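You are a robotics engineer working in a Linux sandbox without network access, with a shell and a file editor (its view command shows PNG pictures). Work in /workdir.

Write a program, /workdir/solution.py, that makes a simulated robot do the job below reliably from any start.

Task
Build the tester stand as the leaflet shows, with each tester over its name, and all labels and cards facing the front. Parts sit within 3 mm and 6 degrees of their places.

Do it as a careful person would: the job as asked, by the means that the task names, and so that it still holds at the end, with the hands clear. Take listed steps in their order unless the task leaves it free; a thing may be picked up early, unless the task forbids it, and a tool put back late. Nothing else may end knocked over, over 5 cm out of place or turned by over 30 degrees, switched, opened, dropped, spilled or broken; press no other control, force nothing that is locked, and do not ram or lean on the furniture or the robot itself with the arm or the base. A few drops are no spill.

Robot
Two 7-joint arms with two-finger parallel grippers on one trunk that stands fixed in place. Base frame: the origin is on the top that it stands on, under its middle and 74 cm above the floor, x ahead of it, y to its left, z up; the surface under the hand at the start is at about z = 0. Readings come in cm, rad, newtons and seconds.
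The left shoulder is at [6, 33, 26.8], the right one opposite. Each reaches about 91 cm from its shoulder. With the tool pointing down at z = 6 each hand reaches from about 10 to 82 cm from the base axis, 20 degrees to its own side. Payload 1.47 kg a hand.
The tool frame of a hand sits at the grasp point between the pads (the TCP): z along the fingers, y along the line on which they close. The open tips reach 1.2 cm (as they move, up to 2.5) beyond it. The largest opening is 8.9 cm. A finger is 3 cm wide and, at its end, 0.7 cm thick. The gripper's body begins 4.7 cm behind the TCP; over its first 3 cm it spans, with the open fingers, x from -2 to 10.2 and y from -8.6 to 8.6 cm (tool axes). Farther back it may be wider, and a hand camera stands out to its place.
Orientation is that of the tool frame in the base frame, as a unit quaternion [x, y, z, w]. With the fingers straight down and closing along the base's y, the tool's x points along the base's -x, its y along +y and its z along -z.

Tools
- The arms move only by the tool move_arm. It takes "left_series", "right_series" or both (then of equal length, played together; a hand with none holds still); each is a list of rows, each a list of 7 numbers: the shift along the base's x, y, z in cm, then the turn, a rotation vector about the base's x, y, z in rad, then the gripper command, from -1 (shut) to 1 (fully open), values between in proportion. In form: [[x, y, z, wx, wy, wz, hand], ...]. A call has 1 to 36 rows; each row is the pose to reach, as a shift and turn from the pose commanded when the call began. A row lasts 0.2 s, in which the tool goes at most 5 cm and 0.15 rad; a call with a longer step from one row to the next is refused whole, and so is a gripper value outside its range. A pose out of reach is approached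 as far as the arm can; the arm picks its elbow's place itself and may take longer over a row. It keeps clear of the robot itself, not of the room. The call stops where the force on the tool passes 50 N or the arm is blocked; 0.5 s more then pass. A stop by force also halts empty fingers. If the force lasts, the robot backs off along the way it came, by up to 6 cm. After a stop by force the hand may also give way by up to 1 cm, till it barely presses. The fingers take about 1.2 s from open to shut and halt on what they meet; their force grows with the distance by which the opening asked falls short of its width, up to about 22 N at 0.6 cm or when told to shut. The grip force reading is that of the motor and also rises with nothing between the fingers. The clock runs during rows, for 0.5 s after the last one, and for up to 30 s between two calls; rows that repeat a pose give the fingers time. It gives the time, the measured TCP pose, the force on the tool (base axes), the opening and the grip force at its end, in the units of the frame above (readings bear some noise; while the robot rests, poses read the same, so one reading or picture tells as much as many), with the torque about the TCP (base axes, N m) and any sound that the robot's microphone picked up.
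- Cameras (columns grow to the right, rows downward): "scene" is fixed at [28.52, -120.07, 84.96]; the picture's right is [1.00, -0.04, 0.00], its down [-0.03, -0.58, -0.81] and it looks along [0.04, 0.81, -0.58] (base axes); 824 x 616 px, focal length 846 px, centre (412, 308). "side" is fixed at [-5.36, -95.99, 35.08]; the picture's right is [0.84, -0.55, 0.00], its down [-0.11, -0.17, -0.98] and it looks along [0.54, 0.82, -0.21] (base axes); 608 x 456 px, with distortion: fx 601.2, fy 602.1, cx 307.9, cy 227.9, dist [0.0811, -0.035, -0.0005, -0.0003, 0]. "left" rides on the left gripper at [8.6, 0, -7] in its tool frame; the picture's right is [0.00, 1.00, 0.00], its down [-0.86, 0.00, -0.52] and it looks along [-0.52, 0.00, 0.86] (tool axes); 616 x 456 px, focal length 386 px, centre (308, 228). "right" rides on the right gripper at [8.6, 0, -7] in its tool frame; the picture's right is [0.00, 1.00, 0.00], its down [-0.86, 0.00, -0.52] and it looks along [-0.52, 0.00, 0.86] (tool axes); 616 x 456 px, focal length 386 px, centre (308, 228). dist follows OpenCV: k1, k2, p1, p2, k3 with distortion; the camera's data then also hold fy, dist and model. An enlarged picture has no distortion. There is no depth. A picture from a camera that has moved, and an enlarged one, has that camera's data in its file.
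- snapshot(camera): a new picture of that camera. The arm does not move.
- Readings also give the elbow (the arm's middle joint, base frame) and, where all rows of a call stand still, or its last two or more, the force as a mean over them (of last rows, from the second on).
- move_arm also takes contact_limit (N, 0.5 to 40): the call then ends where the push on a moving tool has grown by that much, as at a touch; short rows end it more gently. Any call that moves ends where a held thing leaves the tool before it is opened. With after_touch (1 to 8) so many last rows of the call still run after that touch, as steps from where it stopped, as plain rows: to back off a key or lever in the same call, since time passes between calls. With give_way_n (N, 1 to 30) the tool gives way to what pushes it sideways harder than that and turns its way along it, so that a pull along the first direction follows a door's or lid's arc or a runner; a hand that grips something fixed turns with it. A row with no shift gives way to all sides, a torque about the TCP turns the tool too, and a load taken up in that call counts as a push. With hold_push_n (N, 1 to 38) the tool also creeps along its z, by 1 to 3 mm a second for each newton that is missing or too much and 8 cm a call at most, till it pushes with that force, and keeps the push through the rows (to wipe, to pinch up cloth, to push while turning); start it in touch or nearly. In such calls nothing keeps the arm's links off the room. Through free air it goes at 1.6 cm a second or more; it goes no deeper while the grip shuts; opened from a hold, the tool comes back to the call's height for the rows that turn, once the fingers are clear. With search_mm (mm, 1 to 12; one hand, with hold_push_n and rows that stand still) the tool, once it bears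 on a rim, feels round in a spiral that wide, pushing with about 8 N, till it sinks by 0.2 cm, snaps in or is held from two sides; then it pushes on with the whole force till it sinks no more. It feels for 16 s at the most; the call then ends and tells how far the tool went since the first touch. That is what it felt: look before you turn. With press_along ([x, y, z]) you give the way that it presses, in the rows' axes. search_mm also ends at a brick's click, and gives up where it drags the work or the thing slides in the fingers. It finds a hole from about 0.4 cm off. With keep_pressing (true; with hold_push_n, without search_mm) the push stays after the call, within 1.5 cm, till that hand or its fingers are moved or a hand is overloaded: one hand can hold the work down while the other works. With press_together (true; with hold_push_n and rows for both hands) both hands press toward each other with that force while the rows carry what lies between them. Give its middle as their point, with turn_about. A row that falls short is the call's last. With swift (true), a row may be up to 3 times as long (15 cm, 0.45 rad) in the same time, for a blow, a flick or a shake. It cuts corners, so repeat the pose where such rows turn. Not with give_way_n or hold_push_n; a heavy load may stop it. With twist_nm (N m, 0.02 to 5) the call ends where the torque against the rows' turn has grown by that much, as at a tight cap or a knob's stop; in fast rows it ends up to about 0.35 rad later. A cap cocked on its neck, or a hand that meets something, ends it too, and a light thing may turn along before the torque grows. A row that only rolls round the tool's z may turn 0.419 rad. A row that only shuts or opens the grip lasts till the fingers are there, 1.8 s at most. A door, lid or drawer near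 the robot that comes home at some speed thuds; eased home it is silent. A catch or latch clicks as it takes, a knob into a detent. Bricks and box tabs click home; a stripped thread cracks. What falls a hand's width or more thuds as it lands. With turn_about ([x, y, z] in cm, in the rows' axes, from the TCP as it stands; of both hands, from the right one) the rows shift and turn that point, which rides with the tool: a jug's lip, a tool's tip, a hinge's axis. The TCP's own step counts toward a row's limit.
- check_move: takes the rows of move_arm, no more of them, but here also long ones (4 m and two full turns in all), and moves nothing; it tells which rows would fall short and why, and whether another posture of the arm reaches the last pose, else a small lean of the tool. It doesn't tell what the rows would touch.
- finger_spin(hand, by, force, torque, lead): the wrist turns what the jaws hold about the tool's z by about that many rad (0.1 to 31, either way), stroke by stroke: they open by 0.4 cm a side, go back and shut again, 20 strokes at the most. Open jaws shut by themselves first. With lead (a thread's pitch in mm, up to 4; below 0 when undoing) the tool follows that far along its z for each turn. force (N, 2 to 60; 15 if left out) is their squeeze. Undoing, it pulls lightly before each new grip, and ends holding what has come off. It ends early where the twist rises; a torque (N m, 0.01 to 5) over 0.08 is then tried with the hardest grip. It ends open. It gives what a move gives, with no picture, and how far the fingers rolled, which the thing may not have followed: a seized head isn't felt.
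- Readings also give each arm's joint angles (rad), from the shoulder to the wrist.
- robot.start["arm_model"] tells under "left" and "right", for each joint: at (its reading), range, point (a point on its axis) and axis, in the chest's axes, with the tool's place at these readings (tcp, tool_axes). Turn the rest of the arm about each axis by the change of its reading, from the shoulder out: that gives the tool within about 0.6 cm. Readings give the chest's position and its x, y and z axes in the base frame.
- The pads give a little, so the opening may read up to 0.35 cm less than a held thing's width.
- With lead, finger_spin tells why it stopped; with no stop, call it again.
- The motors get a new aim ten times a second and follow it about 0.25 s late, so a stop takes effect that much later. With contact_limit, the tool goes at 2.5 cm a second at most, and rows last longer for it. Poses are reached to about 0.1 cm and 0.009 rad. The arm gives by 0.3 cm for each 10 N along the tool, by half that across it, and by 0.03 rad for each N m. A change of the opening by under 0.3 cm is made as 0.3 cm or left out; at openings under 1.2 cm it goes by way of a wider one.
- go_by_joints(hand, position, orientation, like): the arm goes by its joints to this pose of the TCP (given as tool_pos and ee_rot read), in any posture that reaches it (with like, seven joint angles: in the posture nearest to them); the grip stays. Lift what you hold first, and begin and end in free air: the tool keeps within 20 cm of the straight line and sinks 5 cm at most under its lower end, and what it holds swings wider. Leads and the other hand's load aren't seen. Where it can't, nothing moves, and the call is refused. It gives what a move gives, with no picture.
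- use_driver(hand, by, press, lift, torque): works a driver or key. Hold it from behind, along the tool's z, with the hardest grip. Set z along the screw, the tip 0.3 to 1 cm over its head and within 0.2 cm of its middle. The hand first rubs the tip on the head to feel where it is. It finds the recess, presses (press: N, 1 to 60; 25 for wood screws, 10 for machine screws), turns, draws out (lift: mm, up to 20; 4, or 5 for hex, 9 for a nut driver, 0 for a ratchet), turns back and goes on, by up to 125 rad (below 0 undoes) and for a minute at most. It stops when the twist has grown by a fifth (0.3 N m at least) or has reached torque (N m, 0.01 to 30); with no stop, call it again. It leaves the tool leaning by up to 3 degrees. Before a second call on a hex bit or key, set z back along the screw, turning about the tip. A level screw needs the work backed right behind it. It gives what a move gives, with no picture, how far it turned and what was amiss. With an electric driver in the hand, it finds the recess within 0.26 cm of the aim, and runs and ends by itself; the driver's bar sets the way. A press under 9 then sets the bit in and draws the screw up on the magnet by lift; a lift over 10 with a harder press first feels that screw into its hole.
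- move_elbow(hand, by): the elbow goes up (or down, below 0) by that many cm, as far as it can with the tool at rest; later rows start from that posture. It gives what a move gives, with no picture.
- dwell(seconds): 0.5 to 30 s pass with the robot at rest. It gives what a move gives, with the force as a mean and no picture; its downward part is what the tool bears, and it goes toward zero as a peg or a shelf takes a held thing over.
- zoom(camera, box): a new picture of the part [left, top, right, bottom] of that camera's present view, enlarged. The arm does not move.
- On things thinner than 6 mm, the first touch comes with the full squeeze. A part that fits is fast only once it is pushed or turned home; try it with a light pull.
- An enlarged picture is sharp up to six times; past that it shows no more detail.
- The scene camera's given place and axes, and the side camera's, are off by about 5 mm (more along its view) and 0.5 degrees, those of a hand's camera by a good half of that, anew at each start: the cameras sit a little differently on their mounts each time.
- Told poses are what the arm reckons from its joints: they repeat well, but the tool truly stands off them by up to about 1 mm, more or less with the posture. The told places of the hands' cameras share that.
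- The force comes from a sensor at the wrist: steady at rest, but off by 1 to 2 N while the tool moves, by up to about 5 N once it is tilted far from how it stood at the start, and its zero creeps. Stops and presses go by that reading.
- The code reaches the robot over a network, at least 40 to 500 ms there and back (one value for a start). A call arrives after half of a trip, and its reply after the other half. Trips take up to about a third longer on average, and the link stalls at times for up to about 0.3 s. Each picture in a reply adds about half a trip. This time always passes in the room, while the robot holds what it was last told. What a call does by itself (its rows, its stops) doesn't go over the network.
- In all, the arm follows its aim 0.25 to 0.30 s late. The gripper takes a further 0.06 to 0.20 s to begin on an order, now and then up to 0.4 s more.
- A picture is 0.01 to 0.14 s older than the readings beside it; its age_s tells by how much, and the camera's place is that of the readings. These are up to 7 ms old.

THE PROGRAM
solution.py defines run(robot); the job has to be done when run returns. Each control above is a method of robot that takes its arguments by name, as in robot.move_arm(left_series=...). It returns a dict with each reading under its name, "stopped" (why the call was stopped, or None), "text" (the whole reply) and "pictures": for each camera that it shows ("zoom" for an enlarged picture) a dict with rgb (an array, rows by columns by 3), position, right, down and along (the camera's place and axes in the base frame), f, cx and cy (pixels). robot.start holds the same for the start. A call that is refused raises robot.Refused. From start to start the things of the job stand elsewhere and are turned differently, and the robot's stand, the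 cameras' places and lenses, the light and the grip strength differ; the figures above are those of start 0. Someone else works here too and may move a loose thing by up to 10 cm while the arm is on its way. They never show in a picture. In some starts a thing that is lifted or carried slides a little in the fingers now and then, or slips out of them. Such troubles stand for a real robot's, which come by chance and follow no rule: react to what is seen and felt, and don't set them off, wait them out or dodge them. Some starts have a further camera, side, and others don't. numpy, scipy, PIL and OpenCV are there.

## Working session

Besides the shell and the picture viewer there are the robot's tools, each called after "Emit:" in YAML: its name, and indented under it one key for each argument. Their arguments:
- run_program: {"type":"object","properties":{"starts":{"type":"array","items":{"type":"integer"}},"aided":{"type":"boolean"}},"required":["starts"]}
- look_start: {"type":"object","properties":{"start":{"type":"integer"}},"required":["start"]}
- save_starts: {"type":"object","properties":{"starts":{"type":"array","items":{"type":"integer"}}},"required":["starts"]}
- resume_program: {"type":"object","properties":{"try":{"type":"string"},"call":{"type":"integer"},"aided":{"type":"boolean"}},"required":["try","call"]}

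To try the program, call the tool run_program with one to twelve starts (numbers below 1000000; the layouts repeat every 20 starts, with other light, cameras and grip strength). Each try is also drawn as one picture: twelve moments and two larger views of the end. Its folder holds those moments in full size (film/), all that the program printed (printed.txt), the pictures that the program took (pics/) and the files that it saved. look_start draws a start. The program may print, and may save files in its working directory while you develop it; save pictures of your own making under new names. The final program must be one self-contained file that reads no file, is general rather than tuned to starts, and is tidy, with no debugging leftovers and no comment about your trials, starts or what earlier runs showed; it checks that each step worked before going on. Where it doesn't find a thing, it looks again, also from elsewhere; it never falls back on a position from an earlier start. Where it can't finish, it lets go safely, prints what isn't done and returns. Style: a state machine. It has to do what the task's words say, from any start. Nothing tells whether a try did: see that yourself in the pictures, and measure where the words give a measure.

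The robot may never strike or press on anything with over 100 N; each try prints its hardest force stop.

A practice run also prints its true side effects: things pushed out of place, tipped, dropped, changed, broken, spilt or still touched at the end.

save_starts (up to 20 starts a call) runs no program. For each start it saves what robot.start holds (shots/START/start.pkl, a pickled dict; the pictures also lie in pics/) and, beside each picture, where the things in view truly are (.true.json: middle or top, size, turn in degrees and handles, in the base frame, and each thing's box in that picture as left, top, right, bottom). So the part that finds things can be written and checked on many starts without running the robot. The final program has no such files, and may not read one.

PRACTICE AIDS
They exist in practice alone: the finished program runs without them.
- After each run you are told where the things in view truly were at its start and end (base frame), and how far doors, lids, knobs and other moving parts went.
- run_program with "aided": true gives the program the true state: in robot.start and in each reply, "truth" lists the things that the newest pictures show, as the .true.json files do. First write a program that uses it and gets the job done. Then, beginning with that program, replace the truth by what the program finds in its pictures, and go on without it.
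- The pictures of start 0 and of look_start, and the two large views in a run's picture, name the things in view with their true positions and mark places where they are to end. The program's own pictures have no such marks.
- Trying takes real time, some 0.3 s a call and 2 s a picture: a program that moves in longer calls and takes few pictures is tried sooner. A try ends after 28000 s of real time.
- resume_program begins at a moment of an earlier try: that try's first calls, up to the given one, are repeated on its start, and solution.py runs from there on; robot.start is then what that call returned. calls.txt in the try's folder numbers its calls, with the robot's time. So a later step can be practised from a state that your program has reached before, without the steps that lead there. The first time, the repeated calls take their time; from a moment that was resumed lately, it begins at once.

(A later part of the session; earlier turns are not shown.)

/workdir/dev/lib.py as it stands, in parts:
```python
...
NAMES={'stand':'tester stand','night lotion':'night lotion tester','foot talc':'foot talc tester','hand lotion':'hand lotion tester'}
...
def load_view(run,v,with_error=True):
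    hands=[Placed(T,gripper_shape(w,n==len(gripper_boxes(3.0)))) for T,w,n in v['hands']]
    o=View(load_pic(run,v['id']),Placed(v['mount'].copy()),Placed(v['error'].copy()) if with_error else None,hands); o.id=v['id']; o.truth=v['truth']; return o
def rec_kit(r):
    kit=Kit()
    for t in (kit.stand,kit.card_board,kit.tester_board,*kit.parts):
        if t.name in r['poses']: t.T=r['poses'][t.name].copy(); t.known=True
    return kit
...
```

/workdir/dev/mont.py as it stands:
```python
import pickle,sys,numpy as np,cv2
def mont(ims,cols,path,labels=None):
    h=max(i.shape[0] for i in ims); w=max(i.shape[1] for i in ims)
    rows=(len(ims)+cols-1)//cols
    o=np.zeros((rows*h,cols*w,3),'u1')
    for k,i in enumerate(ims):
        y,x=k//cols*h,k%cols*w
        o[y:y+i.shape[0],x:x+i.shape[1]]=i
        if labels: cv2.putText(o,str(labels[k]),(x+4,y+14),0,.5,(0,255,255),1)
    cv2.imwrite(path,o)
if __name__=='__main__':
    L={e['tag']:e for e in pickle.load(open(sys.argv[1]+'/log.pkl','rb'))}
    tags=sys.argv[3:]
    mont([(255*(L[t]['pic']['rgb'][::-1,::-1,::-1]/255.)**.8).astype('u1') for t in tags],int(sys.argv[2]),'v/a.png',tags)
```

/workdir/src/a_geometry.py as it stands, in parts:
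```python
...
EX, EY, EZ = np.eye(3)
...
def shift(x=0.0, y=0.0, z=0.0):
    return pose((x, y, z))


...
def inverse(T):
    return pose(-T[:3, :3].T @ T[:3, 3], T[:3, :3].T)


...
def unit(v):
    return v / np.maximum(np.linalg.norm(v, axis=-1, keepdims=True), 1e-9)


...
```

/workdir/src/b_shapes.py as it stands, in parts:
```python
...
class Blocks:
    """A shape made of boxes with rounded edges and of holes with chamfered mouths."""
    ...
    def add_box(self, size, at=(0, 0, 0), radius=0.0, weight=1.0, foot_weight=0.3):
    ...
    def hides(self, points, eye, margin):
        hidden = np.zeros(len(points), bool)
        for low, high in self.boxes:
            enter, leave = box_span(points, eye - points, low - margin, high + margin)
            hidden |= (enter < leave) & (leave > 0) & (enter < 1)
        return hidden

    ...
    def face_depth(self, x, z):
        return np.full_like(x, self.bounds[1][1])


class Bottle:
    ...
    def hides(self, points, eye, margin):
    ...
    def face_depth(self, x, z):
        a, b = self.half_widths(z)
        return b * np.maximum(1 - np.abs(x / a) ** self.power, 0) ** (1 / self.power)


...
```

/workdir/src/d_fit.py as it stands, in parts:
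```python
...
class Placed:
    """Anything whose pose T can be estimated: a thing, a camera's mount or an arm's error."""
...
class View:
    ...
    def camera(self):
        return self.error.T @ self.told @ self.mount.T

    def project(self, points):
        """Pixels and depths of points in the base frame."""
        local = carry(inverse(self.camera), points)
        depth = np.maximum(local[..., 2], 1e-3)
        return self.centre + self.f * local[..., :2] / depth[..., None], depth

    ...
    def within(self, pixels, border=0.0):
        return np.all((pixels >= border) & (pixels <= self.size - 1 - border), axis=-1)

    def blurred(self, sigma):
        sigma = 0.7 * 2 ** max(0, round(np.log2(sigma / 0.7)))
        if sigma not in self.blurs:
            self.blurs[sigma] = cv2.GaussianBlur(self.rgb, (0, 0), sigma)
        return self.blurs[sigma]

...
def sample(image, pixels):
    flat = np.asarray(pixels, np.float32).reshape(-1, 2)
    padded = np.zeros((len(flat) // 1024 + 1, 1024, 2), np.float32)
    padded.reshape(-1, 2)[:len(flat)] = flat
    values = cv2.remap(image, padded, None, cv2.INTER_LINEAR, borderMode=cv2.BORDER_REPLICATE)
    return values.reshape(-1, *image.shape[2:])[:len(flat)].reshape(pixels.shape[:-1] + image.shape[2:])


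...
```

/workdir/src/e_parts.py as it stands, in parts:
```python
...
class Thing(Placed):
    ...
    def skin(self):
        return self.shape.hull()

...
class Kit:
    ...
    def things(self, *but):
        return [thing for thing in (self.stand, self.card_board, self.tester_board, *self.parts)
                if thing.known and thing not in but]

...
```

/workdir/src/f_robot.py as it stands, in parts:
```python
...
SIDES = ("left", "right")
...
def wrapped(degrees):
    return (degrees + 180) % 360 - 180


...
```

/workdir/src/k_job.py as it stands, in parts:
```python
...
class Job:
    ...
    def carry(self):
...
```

View /workdir/v/a.png

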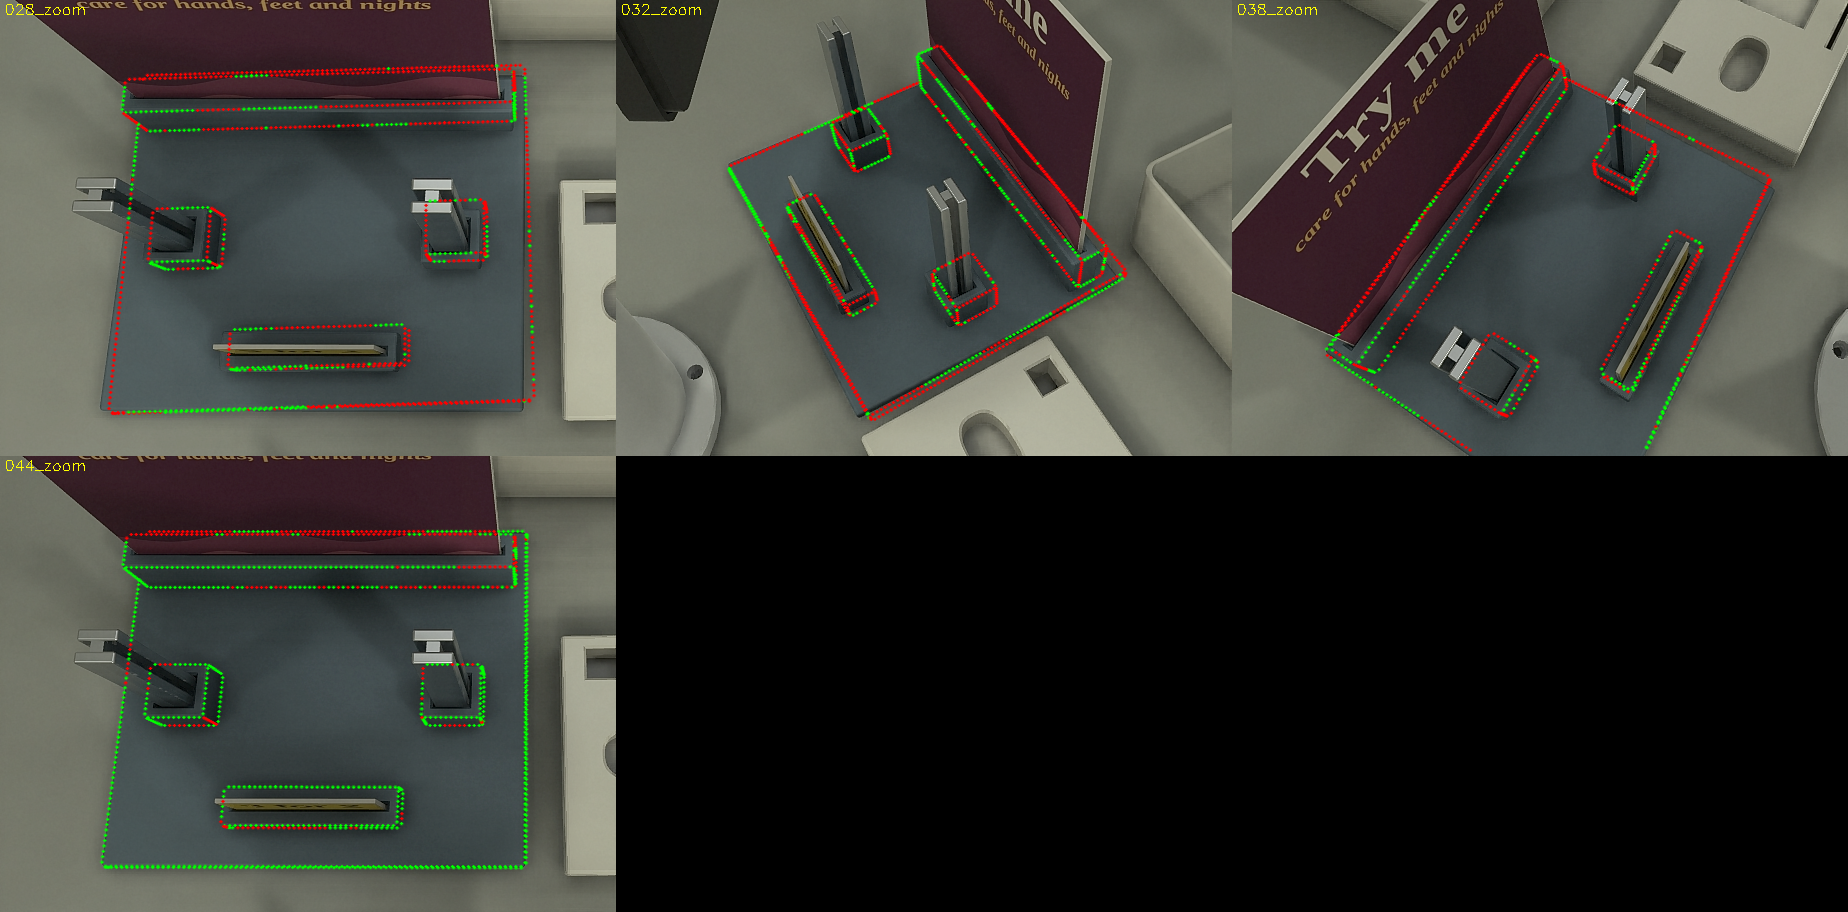

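```bash
cd /workdir && cat >> dev/lib.py <<'EOF'
def snapshots(run):
    """full snapshots of a run with the last poses known in it"""
    R=pickle.load(open(run+'/rec.pkl','rb')); seen=set(); out=[]
    for r in R:
        for v in r['views']:
            if v['id'] not in seen and 'zoom' not in v['id']: seen.add(v['id']); out.append((r,v))
    return R,out
EOF
cat > dev/c1.py <<'EOF'
from lib import *
D=collections.defaultdict(list)
for run in sorted(glob.glob('runs/011_*')):
    R,S=snapshots(run)
    if 'start3' in run: continue
    kit=rec_kit(R[-1])
    for r,v in S:
        w=load_view(run,v); px=w.rgb[::4,::4].reshape(-1,3); g=px.mean(1); lo,hi=np.percentile(g,[55,85]); white=np.median(px[(g>=lo)&(g<=hi)],0)
        D['white'].append(white); eye=w.camera[:3,3]
        def add(k,t,pts):
            P=carry(t.T,pts); pix,_=w.project(P); ok=w.within(pix,5)
            for o in w.hands+kit.things(t,kit.stand,kit.card_board,kit.tester_board): ok&=~o.hides(P,eye,.2)
            if t in kit.testers and 'body' in k: ok&=~Placed(t.T@shift(z=t.shape.cap_from),Blocks().add_box((4,2.6,2))).hides(P,eye,0)
            for c in sample(w.blurred(.7),pix[ok]): D[k].append(c/white)
        for t in kit.testers:
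            add(t.name+' body',t,[(0,0,z) for z in (1,2,3,4)]); add(t.name+' cap',t,[(0,0,t.height-.3)])
        add('plinth',kit.plinth,[(x,y,3.2) for x in(-2.4,2.4) for y in(-1.7,1.7)]+[(0,0,1.6)])
        add('ticket',kit.ticket,[(x,0,z) for x in(-3,3) for z in(2,3.4)]); add('header',kit.header,[(x,0,z) for x in(-7,7) for z in(7,10)])
        add('stand',kit.stand,[(x,y,2.4) for x in(-5,5) for y in(-3,3)]); add('post',kit.posts[0],[(0,0,z) for z in (5,7,9)])
        add('tboard',kit.tester_board,[(x,y,.6) for x in(-8,0,8) for y in(-7.5,0,7.5)]); add('cboard',kit.card_board,[(x,y,.8) for x in(-3,3) for y in(-3,3)])
print('white',np.percentile(D.pop('white'),[0,50,100],axis=0))
for k,v in D.items():
    v=np.array(v,np.float32); hsv=cv2.cvtColor(v[None],cv2.COLOR_RGB2HSV)[0]; m=np.degrees(np.angle(np.exp(1j*np.radians(hsv[:,0])).mean())); h=m+wrapped(hsv[:,0]-m)
    q=[3,15,50,85,97]; print('%-18s'%k,len(v),'H',np.percentile(h,q).round(),'S',np.percentile(hsv[:,1],q),'V',np.percentile(hsv[:,2],q))
EOF
python3 dev/c1.py
```

```text
white [[116. 111.  94.]
 [150. 147. 129.]
 [197. 190. 168.]]
ticket             83 H [-113.  -97.   40.   49.   50.] S [0.01 0.02 0.05 0.77 0.79] V [0.49 0.68 1.01 1.18 1.32]
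header             94 H [-32. -31. -28.  46.  55.] S [0.05 0.07 0.47 0.52 0.54] V [0.23 0.29 0.35 0.75 0.85]
stand              101 H [-118.  -74.   -7.   31.   51.] S [0.01 0.01 0.02 0.03 0.04] V [1.21 1.27 1.38 1.49 1.63]
post               65 H [-317. -238. -147. -128. -118.] S [0.02 0.07 0.1  0.19 0.29] V [0.32 0.42 0.68 1.31 1.68]
cboard             73 H [-151. -150. -148. -146. -145.] S [0.23 0.24 0.26 0.28 0.29] V [0.4  0.47 0.54 0.63 0.71]
night lotion body  105 H [-16. -13. -11.  -9.   3.] S [0.38 0.51 0.54 0.58 0.64] V [0.28 0.33 0.39 0.43 0.48]
night lotion cap   28 H [21. 22. 23. 24. 34.] S [0.29 0.47 0.52 0.56 0.57] V [0.74 0.78 0.83 0.91 0.93]
foot talc body     112 H [-155. -153. -152. -150. -149.] S [0.29 0.31 0.33 0.35 0.36] V [0.54 0.62 0.68 0.73 0.78]
foot talc cap      28 H [-146. -141. -138. -132. -130.] S [0.05 0.06 0.07 0.08 0.08] V [0.95 1.09 1.16 1.26 1.31]
hand lotion body   100 H [17. 18. 18. 19. 19.] S [0.66 0.67 0.68 0.7  0.71] V [0.59 0.64 0.72 0.82 0.89]
hand lotion cap    27 H [156. 157. 159. 166. 179.] S [0.1  0.19 0.23 0.26 0.27] V [0.52 0.57 0.62 0.73 1.01]
plinth             126 H [37. 39. 40. 41. 42.] S [0.38 0.51 0.61 0.67 0.72] V [0.72 0.88 1.02 1.06 1.15]
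tboard             162 H [-150. -149. -148. -146. -145.] S [0.22 0.23 0.25 0.26 0.28] V [0.48 0.61 0.69 0.75 0.8 ]
```

```bash
cd /workdir && cat > dev/c2.py <<'EOF'
from lib import *
ims=[];lab=[]
for run in sorted(glob.glob('runs/011_*'))[:9]:
    R=pickle.load(open(run+'/rec.pkl','rb'))
    for r in R:
        if r['tag']!='label': continue
        kit=rec_kit(r); part=[p for p in kit.parts if p.name==r['things'][0]][0]; w=load_view(run,r['views'][0])
        t=w.truth[NAMES.get(part.name,part.name)][0]; a=np.radians(t['yaw']); eye=w.camera[:3,3]
        front=(eye[:2]-t['centre'][:2])@[np.sin(a),-np.cos(a)]>0
        face=-np.sign(carry(inverse(part.T),eye)[1])
        x,z=np.meshgrid(np.linspace(-.95,.95,90)*part.corners[-1,0]*face,np.linspace(1,0,170)*part.height)
        P=carry(part.T,np.stack([x,-face*part.shape.face_depth(x,z),z],-1))
        im=sample(w.rgb,w.project(P)[0]); ims.append((255*(im[:,:,::-1]/255)**.7).astype('u1')); lab.append('%s %d'%('F' if front else 'b',100*abs(unit(carry(inverse(part.T),eye)-EZ*part.height/2)[1])))
mont(ims,16,'v/a.png',lab)
EOF
python3 dev/c2.py
```

```text
(no output)
```

View /workdir/v/a.png

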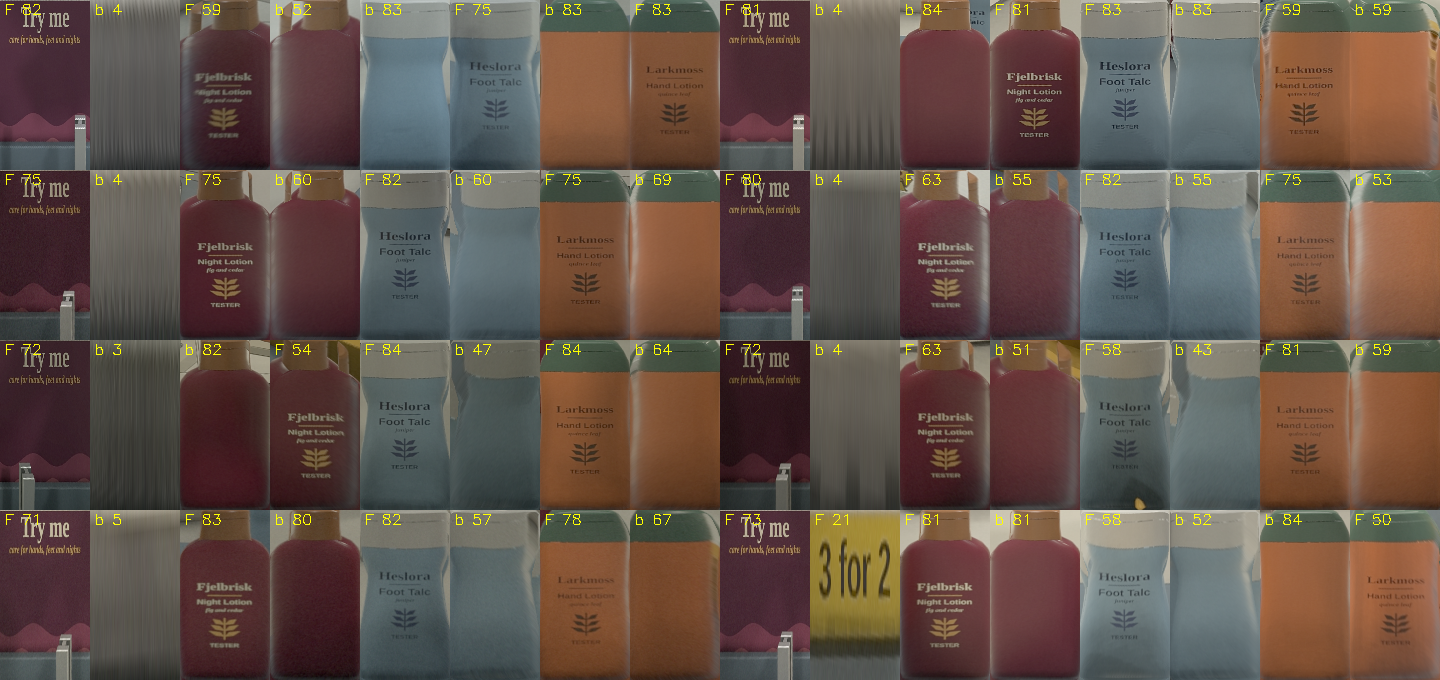

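```bash
cd /workdir && cat > dev/c3.py <<'EOF'
from lib import *
D=collections.defaultdict(list)
for run in sorted(glob.glob('runs/011_*')):
    if 'start3' in run: continue
    R=pickle.load(open(run+'/rec.pkl','rb')); kit=rec_kit(R[-1]); white={}
    for side,r in zip(SIDES,[r for r in R if r['tag']=='calibrate']):
        P=carry(kit.stand.T,[(x,y,2.4) for x in(-7,-4,4,7) for y in(-3,3)])
        ws=[np.median(sample(w.rgb,w.project(P)[0]),0) for w in (load_view(run,v) for v in r['views'])]
        white[side]=np.median(ws,0); print(run[-7:],side,np.array(ws)[:,1],white[side]/white[side][1])
    for r in R:
        if r['tag']!='track' or r['things'][0]=='stand': continue
        t=[t for t in kit.things() if t.name==r['things'][0]][0]; side='left' if t is kit.card_board or t in kit.holders else 'right'
        w=load_view(run,r['views'][-1]); eye=w.camera[:3,3]; le=carry(inverse(t.T),eye)
        sk=t.skin[~t.shape.hides(t.skin,le,-.05)]; m=EZ*t.height/2; sk=m+.8*(sk-m); P=carry(t.T,sk); pix=w.project(P)[0]; ok=w.within(pix,3)
        for o in w.hands+kit.things(t): ok&=~o.hides(P,eye,0)
        c=sample(w.blurred(1.4),pix[ok])/white[side]; z=sk[ok,2]
        if t in kit.testers:
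            D[t.name+' body'].append(np.median(c[z<t.shape.cap_from-1.5],0)); D[t.name+' cap'].append(np.median(c[z>t.shape.cap_from+.2],0))
        elif len(c): D[t.name].append(np.median(c,0))
for k,v in D.items():
    v=np.array(v); v=v[~np.isnan(v[:,0])]; l=v.max(1); t=v/l[:,None]; print('%-18s'%k,len(v),np.median(v,0),'level',np.percentile(l,[0,20,80,100]),'tint dev',np.percentile(np.linalg.norm(t-np.median(t,0),axis=1),[50,90,100]))
EOF
python3 dev/c3.py 2>/dev/null
```

```text
_start1 left [176.4  188.34 165.78 189.64] [1.01 1.   0.93]
_start1 right [179.25 169.67 175.6  184.31] [0.99 1.   0.94]
start10 left [176.18 194.45 182.2  169.78] [1.08 1.   0.86]
start10 right [191.82 206.38 214.47 184.59] [1.05 1.   0.88]
_start2 left [173.55 183.04 174.07 172.3 ] [1.05 1.   0.89]
_start2 right [178.54 180.08 198.38 174.92] [1.03 1.   0.91]
_start4 left [196.16 184.   182.26 182.34] [1.02 1.   0.91]
_start4 right [210.81 199.78 223.25 208.57] [1.   1.   0.93]
_start5 left [161.59 156.41 175.61 149.77] [1.   1.   0.86]
_start5 right [165.92 166.59 166.07 163.02] [1.04 1.   0.83]
_start6 left [132.19 136.35 127.77 132.73] [1.07 1.   0.86]
_start6 right [158.37 187.67 196.66 171.08] [1.07 1.   0.85]
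_start7 left [177.47 177.25 199.2  191.18] [1.05 1.   0.87]
_start7 right [153.85 156.04 152.89 148.59] [1.06 1.   0.87]
_start8 left [187.52 179.58 184.34 191.64] [1.06 1.   0.9 ]
_start8 right [219.81 224.35 218.02 227.97] [1.06 1.   0.88]
_start9 left [156.21 164.22 152.24 160.27] [1.06 1.   0.94]
_start9 right [151.59 161.6  175.98 151.32] [1.02 1.   0.89]
card board         15 [0.26 0.3  0.36] level [0.29 0.31 0.38 0.42] tint dev [0.02 0.04 0.05]
right post         9 [0.29 0.33 0.37] level [0.27 0.33 0.41 0.51] tint dev [0.03 0.07 0.13]
left post          9 [0.28 0.33 0.37] level [0.29 0.33 0.4  0.44] tint dev [0.02 0.07 0.1 ]
header card        18 [0.23 0.11 0.17] level [0.16 0.19 0.25 0.27] tint dev [0.03 0.06 0.16]
price ticket       18 [0.64 0.59 0.5 ] level [0.48 0.58 0.7  0.85] tint dev [0.09 0.62 0.64]
tester board       9 [0.35 0.41 0.47] level [0.42 0.45 0.48 0.52] tint dev [0.01 0.02 0.02]
plinth             9 [0.76 0.61 0.27] level [0.59 0.73 0.81 0.88] tint dev [0.02 0.06 0.11]
night lotion body  27 [0.29 0.14 0.17] level [0.21 0.25 0.33 0.38] tint dev [0.06 0.17 0.2 ]
night lotion cap   27 [0.41 0.29 0.2 ] level [0.3  0.37 0.57 0.81] tint dev [0.03 0.13 0.33]
foot talc body     27 [0.31 0.4  0.48] level [0.38 0.43 0.53 0.62] tint dev [0.02 0.04 0.05]
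foot talc cap      27 [0.75 0.78 0.81] level [0.45 0.57 0.91 0.95] tint dev [0.01 0.04 0.09]
hand lotion body   27 [0.53 0.31 0.19] level [0.38 0.47 0.58 0.66] tint dev [0.03 0.7  0.78]
hand lotion cap    27 [0.25 0.34 0.31] level [0.25 0.29 0.45 0.5 ] tint dev [0.02 0.04 0.06]
```

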